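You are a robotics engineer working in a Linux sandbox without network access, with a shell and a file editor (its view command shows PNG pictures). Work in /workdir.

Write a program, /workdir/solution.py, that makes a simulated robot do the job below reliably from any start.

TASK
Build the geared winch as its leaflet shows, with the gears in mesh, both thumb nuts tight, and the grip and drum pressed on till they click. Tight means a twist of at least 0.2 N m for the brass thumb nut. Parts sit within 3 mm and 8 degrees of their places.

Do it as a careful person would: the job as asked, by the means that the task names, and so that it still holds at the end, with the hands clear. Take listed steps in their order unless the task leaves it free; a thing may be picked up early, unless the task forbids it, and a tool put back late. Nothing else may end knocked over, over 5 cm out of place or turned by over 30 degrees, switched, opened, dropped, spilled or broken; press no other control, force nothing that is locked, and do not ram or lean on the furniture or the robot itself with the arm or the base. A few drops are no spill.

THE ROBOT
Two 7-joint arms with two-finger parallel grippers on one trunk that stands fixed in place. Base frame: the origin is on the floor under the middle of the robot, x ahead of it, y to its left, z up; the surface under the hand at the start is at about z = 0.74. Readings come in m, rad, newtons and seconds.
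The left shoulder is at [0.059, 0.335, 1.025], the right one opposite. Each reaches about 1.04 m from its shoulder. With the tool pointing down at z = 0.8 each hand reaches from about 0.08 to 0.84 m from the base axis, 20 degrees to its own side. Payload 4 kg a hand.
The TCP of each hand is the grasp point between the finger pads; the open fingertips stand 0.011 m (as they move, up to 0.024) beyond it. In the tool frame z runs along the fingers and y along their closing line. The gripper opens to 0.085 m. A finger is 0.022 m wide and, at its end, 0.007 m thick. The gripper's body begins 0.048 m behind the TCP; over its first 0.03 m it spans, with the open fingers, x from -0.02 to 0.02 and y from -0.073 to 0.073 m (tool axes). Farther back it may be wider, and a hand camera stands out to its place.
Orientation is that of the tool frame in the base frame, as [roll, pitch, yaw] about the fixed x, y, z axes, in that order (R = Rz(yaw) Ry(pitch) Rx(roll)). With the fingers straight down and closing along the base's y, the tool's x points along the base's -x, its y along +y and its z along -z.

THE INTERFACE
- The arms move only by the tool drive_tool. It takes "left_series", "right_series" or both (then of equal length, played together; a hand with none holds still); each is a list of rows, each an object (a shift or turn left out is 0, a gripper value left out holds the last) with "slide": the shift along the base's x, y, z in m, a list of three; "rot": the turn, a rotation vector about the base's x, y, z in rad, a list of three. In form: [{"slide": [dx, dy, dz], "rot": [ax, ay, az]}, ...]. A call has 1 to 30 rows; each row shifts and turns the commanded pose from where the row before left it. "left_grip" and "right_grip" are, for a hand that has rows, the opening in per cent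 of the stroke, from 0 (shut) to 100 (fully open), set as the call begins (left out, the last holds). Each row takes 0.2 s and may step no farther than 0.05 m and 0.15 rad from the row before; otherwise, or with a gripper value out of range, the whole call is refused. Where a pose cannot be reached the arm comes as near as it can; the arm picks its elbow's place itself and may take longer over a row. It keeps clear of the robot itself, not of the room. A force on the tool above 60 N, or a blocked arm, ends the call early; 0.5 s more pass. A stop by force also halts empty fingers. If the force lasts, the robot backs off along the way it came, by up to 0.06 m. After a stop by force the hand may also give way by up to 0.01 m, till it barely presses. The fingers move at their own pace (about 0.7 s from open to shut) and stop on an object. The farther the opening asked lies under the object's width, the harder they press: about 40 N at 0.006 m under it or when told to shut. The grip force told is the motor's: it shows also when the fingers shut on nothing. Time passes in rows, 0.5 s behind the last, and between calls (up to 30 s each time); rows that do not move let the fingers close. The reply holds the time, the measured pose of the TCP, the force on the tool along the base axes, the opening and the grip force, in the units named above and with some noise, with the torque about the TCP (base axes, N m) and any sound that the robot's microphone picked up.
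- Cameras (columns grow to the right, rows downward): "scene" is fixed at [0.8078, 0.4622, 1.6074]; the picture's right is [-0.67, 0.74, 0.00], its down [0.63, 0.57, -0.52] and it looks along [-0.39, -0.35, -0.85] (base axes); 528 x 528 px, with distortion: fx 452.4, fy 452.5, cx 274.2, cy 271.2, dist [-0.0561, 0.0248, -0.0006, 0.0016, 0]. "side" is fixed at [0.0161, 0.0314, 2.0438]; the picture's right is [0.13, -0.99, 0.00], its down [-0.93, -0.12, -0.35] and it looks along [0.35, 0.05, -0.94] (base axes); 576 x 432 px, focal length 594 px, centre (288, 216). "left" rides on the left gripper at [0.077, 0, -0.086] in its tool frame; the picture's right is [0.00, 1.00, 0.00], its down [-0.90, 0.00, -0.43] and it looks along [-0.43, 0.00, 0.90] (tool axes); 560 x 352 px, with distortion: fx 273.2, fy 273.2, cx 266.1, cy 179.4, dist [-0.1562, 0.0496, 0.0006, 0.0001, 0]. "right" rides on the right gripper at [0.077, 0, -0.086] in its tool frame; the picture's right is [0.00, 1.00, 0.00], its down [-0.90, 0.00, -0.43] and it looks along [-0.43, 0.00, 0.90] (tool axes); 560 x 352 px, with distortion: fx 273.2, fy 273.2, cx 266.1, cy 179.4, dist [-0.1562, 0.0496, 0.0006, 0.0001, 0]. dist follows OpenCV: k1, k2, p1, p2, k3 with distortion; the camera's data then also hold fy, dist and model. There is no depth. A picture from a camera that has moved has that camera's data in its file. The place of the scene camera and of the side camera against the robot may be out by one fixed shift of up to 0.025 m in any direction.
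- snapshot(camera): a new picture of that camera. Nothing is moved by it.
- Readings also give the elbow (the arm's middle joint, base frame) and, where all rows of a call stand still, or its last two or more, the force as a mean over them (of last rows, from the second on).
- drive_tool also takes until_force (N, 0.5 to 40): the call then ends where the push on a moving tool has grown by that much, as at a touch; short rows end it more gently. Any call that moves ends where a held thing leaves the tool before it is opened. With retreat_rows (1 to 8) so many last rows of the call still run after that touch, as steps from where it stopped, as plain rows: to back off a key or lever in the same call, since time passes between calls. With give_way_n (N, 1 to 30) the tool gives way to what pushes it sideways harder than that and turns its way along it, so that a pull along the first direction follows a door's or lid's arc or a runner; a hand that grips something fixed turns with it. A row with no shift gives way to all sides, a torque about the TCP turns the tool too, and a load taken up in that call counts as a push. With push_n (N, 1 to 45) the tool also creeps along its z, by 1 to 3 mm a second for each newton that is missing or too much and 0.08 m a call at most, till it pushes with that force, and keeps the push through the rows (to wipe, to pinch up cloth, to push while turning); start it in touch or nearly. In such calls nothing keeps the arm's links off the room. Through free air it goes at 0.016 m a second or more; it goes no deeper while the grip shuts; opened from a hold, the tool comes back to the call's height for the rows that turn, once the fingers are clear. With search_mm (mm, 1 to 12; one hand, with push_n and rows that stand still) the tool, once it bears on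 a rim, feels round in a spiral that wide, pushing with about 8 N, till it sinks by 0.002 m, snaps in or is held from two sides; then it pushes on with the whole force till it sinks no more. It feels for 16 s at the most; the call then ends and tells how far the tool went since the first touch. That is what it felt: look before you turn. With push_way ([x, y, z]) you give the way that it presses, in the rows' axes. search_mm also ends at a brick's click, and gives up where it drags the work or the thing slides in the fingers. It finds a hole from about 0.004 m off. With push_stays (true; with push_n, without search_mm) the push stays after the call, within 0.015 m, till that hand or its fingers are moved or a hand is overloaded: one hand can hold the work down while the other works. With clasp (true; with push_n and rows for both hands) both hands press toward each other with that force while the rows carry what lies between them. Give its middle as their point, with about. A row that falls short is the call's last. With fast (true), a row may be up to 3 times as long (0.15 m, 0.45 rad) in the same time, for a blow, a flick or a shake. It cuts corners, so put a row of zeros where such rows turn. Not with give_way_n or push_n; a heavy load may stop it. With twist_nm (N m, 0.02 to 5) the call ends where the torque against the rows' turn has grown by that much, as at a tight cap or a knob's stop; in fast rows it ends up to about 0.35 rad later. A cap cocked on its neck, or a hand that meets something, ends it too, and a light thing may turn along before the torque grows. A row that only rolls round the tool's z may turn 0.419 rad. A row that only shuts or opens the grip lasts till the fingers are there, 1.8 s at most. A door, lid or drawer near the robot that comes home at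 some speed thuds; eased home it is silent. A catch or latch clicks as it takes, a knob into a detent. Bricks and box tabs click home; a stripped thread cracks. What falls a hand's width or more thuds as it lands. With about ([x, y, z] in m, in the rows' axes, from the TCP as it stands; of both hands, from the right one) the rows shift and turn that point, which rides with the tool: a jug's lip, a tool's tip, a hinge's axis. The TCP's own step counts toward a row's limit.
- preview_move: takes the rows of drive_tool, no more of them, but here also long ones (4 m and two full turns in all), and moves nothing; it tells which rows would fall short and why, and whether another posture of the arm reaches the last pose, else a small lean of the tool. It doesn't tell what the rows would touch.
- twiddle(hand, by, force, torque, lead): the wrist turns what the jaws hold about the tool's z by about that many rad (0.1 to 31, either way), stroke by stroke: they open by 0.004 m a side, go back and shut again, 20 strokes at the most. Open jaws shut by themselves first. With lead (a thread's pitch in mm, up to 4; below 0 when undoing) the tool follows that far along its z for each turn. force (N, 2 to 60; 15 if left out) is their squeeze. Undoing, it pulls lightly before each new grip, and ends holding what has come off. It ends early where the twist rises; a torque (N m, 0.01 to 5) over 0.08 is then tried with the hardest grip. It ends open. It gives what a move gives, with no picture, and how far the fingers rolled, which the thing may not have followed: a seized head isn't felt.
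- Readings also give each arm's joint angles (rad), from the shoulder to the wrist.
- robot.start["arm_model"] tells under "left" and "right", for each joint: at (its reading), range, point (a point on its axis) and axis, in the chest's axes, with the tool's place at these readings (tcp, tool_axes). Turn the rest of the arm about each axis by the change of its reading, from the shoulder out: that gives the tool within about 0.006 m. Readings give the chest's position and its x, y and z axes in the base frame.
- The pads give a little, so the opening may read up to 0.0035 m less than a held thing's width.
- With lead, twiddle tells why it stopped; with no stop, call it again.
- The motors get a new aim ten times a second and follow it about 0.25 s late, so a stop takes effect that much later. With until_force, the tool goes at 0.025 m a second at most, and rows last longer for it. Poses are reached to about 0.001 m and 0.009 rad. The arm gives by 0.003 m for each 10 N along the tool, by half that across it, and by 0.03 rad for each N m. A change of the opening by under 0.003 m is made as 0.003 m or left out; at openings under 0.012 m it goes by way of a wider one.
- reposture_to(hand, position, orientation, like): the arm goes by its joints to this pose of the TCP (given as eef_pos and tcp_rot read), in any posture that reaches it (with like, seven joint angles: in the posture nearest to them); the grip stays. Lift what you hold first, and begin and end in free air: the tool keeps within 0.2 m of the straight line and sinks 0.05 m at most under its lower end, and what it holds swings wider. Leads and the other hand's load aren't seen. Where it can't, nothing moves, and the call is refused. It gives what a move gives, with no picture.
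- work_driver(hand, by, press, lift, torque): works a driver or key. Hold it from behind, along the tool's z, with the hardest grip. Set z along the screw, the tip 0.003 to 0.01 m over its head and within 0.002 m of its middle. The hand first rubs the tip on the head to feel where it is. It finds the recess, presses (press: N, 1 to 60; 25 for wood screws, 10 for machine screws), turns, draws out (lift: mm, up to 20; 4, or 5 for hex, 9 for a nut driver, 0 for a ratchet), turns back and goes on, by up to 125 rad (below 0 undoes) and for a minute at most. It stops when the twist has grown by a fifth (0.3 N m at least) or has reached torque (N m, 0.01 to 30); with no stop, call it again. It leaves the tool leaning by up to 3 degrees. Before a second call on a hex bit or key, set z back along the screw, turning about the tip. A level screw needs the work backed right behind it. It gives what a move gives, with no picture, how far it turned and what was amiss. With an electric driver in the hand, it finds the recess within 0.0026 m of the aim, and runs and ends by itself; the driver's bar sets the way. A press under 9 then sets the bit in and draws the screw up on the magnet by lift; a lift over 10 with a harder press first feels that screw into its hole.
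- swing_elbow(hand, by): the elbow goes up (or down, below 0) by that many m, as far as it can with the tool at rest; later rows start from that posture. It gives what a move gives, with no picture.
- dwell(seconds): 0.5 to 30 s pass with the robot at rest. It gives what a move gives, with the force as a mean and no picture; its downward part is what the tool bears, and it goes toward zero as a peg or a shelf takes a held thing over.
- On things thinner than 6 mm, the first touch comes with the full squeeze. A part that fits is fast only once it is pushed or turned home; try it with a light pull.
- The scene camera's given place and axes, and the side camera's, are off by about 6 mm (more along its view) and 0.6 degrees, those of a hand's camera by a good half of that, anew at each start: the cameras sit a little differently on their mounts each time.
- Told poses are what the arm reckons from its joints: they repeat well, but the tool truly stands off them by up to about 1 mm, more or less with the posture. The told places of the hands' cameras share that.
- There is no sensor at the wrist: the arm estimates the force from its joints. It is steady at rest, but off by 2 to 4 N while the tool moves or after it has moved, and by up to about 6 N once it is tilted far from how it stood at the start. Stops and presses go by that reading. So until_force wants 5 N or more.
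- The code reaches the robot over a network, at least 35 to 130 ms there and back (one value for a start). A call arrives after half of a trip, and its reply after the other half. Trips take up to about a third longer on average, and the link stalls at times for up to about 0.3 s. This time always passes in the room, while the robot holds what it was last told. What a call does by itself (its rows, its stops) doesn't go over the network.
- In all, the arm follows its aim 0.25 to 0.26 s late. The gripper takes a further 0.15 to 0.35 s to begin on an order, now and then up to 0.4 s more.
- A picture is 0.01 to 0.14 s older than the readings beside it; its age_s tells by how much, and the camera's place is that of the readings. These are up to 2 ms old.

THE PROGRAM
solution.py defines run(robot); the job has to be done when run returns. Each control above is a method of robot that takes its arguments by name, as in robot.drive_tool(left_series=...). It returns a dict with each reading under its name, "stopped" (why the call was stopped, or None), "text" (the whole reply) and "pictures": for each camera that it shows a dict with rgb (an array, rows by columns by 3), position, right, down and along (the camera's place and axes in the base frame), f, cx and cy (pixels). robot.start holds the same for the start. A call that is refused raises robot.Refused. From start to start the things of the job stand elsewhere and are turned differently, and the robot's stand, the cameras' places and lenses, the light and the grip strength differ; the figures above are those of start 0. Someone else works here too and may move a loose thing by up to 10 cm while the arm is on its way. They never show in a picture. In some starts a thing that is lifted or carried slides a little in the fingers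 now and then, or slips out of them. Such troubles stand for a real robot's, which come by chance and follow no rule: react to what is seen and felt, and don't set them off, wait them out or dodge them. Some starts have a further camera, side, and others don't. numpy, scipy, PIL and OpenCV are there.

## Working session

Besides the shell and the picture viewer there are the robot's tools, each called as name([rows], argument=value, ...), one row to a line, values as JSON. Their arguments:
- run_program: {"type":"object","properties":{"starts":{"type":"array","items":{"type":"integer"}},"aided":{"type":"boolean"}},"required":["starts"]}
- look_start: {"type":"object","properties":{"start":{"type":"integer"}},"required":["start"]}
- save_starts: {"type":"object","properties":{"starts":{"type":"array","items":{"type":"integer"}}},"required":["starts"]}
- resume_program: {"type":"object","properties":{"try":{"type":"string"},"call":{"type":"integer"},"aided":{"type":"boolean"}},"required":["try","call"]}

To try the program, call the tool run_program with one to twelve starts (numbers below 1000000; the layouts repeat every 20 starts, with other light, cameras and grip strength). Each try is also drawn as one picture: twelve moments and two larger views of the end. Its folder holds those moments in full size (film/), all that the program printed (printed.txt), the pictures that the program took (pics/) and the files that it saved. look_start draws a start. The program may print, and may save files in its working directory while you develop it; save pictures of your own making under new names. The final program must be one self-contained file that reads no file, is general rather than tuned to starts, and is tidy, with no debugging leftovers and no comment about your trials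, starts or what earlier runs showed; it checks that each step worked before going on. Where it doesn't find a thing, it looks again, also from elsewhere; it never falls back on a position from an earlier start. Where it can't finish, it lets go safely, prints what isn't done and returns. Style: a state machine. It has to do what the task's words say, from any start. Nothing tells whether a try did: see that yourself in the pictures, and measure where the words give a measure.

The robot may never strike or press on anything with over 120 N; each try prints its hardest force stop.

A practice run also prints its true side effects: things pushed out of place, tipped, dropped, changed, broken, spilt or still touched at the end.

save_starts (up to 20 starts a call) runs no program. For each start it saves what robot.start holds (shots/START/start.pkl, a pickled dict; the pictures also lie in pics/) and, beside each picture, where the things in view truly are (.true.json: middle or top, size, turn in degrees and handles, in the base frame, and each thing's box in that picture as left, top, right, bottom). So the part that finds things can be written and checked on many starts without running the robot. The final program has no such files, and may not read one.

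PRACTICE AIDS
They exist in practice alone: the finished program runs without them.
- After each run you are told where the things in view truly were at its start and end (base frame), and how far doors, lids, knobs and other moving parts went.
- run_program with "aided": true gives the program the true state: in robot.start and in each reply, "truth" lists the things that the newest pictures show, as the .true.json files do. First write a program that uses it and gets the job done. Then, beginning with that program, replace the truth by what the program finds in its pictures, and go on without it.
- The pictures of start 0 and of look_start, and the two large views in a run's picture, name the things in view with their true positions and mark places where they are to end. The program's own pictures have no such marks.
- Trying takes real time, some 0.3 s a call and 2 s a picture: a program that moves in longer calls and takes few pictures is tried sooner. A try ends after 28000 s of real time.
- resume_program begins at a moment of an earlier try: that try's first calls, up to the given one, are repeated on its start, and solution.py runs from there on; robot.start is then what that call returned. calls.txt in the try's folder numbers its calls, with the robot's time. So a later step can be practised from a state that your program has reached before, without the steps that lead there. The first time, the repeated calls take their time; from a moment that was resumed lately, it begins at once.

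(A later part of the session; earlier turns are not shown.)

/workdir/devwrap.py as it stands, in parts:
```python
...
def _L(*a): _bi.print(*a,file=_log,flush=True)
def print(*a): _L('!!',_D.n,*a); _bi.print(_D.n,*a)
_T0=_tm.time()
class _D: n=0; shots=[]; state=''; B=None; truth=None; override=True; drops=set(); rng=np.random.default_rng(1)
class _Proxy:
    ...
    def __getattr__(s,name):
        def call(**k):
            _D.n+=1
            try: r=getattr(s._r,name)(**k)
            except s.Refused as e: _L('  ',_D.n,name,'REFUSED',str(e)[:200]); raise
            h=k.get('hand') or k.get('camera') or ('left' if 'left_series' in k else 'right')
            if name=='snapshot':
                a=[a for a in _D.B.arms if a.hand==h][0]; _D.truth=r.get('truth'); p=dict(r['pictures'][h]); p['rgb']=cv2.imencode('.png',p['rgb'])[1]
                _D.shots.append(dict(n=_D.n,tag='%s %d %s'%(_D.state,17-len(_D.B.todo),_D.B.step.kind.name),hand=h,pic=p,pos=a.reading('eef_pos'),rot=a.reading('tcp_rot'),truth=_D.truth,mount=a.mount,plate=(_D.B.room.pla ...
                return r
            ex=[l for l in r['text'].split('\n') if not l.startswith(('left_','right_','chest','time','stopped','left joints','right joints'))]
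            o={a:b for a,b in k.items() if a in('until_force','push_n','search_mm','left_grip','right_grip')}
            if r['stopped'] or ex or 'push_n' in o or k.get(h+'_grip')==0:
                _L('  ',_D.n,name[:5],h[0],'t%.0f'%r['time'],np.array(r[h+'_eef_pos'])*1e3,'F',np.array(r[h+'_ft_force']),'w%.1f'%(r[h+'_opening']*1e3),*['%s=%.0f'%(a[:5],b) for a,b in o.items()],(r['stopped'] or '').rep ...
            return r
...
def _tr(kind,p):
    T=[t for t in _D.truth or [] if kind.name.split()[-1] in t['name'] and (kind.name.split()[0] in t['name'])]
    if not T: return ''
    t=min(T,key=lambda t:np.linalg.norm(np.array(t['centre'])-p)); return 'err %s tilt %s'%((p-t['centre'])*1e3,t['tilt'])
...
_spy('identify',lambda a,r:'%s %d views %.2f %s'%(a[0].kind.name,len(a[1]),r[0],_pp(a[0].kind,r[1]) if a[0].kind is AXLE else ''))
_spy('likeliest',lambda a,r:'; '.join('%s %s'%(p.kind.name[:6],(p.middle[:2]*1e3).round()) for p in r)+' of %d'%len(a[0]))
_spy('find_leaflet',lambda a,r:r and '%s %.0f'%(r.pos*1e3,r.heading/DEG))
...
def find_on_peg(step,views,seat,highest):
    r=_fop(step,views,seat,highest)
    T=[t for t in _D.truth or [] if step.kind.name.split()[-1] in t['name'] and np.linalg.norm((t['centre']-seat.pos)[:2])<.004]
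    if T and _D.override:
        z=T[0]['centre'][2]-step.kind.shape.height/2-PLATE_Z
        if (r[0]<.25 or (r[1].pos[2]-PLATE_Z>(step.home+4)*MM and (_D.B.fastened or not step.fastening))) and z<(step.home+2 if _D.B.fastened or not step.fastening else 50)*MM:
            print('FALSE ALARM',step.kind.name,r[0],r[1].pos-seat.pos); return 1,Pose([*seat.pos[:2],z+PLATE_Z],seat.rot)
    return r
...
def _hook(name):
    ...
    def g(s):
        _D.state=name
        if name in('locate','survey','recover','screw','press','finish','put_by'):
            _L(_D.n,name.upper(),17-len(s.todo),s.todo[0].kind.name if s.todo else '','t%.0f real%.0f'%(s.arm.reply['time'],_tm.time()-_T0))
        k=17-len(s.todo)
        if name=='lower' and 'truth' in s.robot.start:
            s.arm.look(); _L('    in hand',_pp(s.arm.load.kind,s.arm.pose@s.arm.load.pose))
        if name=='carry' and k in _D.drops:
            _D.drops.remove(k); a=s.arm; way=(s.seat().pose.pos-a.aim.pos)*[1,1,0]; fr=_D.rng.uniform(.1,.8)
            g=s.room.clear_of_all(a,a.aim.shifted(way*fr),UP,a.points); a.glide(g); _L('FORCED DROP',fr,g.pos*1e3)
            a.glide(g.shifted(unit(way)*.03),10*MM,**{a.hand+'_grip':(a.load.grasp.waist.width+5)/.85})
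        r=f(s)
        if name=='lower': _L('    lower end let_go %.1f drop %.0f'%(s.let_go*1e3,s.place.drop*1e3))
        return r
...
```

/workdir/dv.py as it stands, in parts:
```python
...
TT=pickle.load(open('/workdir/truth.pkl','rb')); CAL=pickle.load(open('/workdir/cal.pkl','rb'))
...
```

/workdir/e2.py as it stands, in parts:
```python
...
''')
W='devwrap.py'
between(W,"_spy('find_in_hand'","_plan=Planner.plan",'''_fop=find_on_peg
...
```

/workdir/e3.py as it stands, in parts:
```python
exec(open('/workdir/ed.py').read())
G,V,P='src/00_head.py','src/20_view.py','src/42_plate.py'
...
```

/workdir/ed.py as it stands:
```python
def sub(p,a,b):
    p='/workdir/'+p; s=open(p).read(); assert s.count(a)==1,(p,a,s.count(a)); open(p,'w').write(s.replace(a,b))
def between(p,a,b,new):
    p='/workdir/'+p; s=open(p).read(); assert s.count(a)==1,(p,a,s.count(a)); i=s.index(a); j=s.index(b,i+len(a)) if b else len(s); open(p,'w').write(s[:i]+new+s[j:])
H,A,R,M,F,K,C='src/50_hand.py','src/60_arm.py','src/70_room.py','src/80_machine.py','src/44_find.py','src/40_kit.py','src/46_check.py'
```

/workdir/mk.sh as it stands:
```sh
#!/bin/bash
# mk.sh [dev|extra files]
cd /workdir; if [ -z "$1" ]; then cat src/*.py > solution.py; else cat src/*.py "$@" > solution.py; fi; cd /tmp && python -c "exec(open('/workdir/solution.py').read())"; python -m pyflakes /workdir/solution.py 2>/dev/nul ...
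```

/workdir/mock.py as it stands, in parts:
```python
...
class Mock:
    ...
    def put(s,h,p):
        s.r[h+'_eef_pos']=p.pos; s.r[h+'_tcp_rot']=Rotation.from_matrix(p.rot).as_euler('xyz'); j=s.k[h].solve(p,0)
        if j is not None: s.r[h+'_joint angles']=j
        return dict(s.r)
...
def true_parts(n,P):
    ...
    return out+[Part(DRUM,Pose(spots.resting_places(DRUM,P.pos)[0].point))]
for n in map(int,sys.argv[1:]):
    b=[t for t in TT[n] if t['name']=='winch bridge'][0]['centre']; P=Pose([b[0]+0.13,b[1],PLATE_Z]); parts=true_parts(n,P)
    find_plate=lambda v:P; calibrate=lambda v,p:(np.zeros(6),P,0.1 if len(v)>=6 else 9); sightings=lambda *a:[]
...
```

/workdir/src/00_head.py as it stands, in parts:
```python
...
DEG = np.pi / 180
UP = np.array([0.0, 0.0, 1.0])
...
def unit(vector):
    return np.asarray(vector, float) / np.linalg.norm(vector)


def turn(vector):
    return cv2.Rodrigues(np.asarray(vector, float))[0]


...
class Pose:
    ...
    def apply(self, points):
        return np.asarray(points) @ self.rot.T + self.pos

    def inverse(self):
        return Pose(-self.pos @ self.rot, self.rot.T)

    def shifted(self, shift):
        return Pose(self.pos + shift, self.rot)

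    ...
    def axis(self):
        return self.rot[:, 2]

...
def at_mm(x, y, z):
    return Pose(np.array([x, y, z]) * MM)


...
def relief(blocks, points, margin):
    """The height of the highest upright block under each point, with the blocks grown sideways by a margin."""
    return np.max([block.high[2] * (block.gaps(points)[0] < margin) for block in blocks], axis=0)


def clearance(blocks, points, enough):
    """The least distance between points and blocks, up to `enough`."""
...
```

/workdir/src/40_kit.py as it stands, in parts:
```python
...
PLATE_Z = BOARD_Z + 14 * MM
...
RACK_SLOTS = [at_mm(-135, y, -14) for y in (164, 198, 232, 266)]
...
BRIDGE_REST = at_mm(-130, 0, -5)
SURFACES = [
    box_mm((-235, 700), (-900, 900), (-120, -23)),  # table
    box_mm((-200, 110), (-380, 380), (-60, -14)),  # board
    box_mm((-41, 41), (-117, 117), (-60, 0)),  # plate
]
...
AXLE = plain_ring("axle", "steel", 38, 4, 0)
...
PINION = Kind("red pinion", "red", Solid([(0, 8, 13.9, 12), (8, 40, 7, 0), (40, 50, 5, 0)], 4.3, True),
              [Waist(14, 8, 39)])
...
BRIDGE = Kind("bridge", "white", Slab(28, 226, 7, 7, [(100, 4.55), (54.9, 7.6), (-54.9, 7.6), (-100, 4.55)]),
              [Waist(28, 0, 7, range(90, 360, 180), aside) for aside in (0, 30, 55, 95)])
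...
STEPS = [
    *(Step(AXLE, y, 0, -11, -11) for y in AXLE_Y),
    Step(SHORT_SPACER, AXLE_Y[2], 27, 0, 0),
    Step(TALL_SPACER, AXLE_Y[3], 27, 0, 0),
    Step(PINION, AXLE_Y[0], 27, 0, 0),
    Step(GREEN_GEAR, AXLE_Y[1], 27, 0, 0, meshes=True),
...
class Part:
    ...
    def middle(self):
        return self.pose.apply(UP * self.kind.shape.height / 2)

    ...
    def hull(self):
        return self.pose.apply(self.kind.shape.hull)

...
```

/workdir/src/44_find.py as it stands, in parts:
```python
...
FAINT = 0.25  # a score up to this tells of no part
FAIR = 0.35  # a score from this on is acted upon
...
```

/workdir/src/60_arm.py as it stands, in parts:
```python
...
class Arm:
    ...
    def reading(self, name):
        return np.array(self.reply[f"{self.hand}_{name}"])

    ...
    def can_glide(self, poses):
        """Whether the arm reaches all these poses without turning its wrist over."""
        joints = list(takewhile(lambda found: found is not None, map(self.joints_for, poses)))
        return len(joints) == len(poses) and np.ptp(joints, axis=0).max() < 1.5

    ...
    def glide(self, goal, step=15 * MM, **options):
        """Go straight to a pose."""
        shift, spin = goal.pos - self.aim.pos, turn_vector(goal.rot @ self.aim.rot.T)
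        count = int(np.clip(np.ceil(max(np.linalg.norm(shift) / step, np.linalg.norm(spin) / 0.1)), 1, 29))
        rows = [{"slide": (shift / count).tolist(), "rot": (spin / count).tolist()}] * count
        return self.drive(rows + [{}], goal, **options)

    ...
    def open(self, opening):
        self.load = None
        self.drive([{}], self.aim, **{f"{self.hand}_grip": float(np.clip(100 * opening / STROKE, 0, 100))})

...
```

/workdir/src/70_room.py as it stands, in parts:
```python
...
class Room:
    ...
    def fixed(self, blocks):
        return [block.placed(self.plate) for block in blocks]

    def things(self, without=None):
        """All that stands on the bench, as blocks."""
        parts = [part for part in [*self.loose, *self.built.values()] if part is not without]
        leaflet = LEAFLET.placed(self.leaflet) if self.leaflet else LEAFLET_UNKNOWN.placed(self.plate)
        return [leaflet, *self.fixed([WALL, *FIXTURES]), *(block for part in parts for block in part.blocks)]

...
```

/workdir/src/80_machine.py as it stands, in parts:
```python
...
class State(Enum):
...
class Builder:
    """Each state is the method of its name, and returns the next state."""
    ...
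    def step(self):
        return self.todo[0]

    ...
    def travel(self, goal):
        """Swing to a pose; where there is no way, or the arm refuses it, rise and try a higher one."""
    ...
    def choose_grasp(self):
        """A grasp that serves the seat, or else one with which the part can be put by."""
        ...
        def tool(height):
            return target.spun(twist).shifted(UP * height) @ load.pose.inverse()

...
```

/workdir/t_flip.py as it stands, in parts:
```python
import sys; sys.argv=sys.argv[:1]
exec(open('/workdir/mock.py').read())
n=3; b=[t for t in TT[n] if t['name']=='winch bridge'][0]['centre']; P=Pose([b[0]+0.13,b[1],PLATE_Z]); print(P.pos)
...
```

```bash
cd /workdir && cat > t_fall.py <<'EOF'
# planner on parts that have rolled against things. usage: seed count
src=open('/workdir/mock.py').read(); exec(src[:src.index('for n in map(int')])
rng=np.random.default_rng(int(sys.argv[1])); out=Counter()
for it in range(int(sys.argv[2])):
    n=int(rng.integers(20)); k=int(rng.integers(17)); kind=STEPS[k].kind
    b=[t for t in TT[n] if t['name']=='winch bridge'][0]['centre']; P=Pose([b[0]+0.13,b[1],PLATE_Z])
    B=Builder(Mock(n)); room=B.room; room.plate=P; room.leaflet=P@at_mm(172,0,-23); B.todo=STEPS[k:]
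    for a in B.arms: a.plate=P; B.robot.put(a.hand,a.home); a.reply=dict(B.robot.r); a.aim=a.pose
    for st in STEPS[:k]: room.built[st]=Part(st.kind,P@at_mm(0,st.y,st.home))
    parts=true_parts(n,P)+[Part(BRIDGE,P@BRIDGE_REST)]+[Part(AXLE,P@s) for s in RACK_SLOTS[::-1]]
    need=Counter(s.kind for s in STEPS[k+1:])
    for p in parts:
        if need[p.kind]>0: need[p.kind]-=1; room.loose.append(p)
    blocks=room.fixed(SURFACES)+room.things()
    while True:
        tilt=0 if kind is BRIDGE else rng.choice([0,180]) if kind.shape.radius>.02 else rng.choice([0,90,90,90]) if kind is not PINION else rng.choice([0,103])
        rot=turn(UP*(rng.choice([0,90,180,270])+rng.normal(0,12))*DEG)@turn([tilt*DEG,0,0])
        xy=P.apply([rng.uniform(-.17,.15),rng.uniform(-.25,.3),0]); pts=np.concatenate([kind.shape.hull]+([np.outer(np.linspace(0,1,8),kind.shape.hull[j+24]-kind.shape.hull[j])+kind.shape.hull[j] for j in range(0,24,3)] if kind is not BRIDGE else []))
        z=relief(room.fixed(SURFACES),xy,0); pose=Pose([*(xy-rot[:,2]*kind.shape.height/2)[:2],z+.0002-(pts@rot[2]).min()],rot)
        ok=lambda p:clearance(blocks,p.apply(pts),.001)>0 and relief(room.fixed(SURFACES),Part(kind,p).middle,0)==z
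        if not ok(pose): continue
        way=np.cross(pose.axis,UP) if tilt in(90,103) else turn(UP*rng.uniform(0,7))[0]; way=unit(way)*rng.choice([-1,1])
        for s in range(60):
            if not ok(pose.shifted(way*.002)): break
            pose=pose.shifted(way*.002)
        if s<59: break
    B.part=Part(kind,pose); room.loose.append(B.part); t=time.time()
    try: a,g=B.choose_grasp(); r='ends' if abs(g.tool.rot[:,1]@pose.axis)>.9 else 'ok'
    except Setback: r='NONE'
    out[r]+=1
    if r=='NONE' or time.time()-t>25: print(r,n,k,kind.name,tilt,(P.inverse().apply(B.part.middle)*1e3).round(),pose.axis.round(1) if tilt else round(pose.heading/DEG),'%.0fs'%(time.time()-t),flush=True)
print(out)
EOF
(OMP_NUM_THREADS=1 timeout 560 python t_fall.py 0 60 > v/r0.txt 2>&1 &  OMP_NUM_THREADS=1 timeout 560 python t_fall.py 1 60 > v/r1.txt 2>&1; wait); cat v/r0.txt v/r1.txt
```

```text
NONE 19 4 short spacer 90 [ 181. -218.  -15.] [-0.2  1.   0. ] 14s
ok 11 8 blue double gear 180 [  53. -142.   -5.] [ 0. -0. -1.] 31s
Counter({'ok': 54, 'ends': 5, 'NONE': 1})
ok 9 8 blue double gear 180 [151. -75. -14.] [-0. -0. -1.] 25s
NONE 10 0 axle 90 [-134.   90.  -10.] [1.  0.2 0. ] 25s
NONE 18 3 axle 90 [163. 188. -19.] [0.3 1.  0. ] 27s
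Counter({'ok': 50, 'ends': 8, 'NONE': 2})
```

```bash
cd /workdir && python - <<'EOF'
exec(open('/workdir/ed.py').read())
W='devwrap.py'
sub(W,"if (r[0]<.25 or","if (r[0]<FAIR or")
sub(W,"fr=_D.rng.uniform(.1,.8)","fr=_D.rng.uniform(.05,1.05)")
sub(W,"a.aim.shifted(way*fr),UP,a.points); a.glide(g);","a.aim.shifted(way*fr+np.r_[_D.rng.uniform(-1,1,2)*_JIT,0]),UP,a.points); g=g if a.can_glide([a.aim,g]) else a.aim; s.travel(g);")
sub(W,"        r=f(s)\n","        r=f(s)\n        if name=='next' and 17-len(s.todo)>=_STOP: return State.FINISH\n")
sub(W,"except s.Refused as e: _L('  ',_D.n,name,'REFUSED',str(e)[:200]); raise","except s.Refused as e: _L('  ',_D.n,name,'REFUSED',str(e)[:60],np.array(k.get('position',0))*1e3,np.array(k.get('like',0)),_D.B.arm.reading('joint angles')); raise")
sub(W,"lambda a,r:'; '.join('%s %s'%(p.kind.name[:6],(p.middle[:2]*1e3).round()) for p in r)+' of %d'%len(a[0])","lambda a,r:'%d of %d; '%(len(r),len(a[0]))+'; '.join('%.2f %s %s'%(sc,(p.middle*1e3).round(),_tr(p.kind,p.middle)) for sc,p in sorted(a[1],key=lambda x:-x[0])[:99] if p.kind is _D.B.step.kind and sc>FAINT)[:330]")
sub(W,"_D.truth=r.get('truth');","_D.truth=r.get('truth'); _D.known=[t for t in _D.known if _D.n-t['n']<40 and not any(t['name']==u['name'] and np.linalg.norm(np.subtract(t['centre'],u['centre']))<.002 for u in _D.truth or [])]+[dict(u,n=_D.n) for u in _D.truth or []];")
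sub(W,"T=[t for t in _D.truth or [] if kind.name.split()[-1]","T=[t for t in (_D.known if _D.state=='survey' else _D.truth or []) if kind.name.split()[-1]")
sub(W,"class _D: n=0;","class _D: known=[]; n=0;")
EOF
cat > devcfg.py <<'EOF'
_SEED=0; _JIT=0.06; _STOP=4
_DROPS={n:(0,1,2,3) for n in range(20)}
EOF
./mk.sh devwrap.py devlay.py devcfg.py; (OMP_NUM_THREADS=1 python mock.py 4 11 > v/r0.txt 2>&1 &  OMP_NUM_THREADS=1 python mock.py 7 16 > v/r1.txt 2>&1; wait); cat v/r0.txt v/r1.txt | cut -c1-400
```

```text
The winch is built.
4 t902 {'r': 156, 'd': 385, 's': 104} 55s ['green d r c2.0 lean20 tilt6 0s', 'pillar l c5.4 lean50 tilt40 3s']
The winch is built.
11 t911 {'r': 158, 'd': 378, 's': 102} 40s ['thumb n l c3.8 lean50 tilt40 1s']
The winch is built.
7 t892 {'r': 154, 'd': 379, 's': 102} 47s ['tall sp l c5.2 lean30 tilt60 3s', 'yellow  r c2.2 lean30 tilt10 0s']
The winch is built.
16 t913 {'r': 161, 'd': 384, 's': 104} 51s ['short s l c7.9 lean60 tilt30 2s']
```

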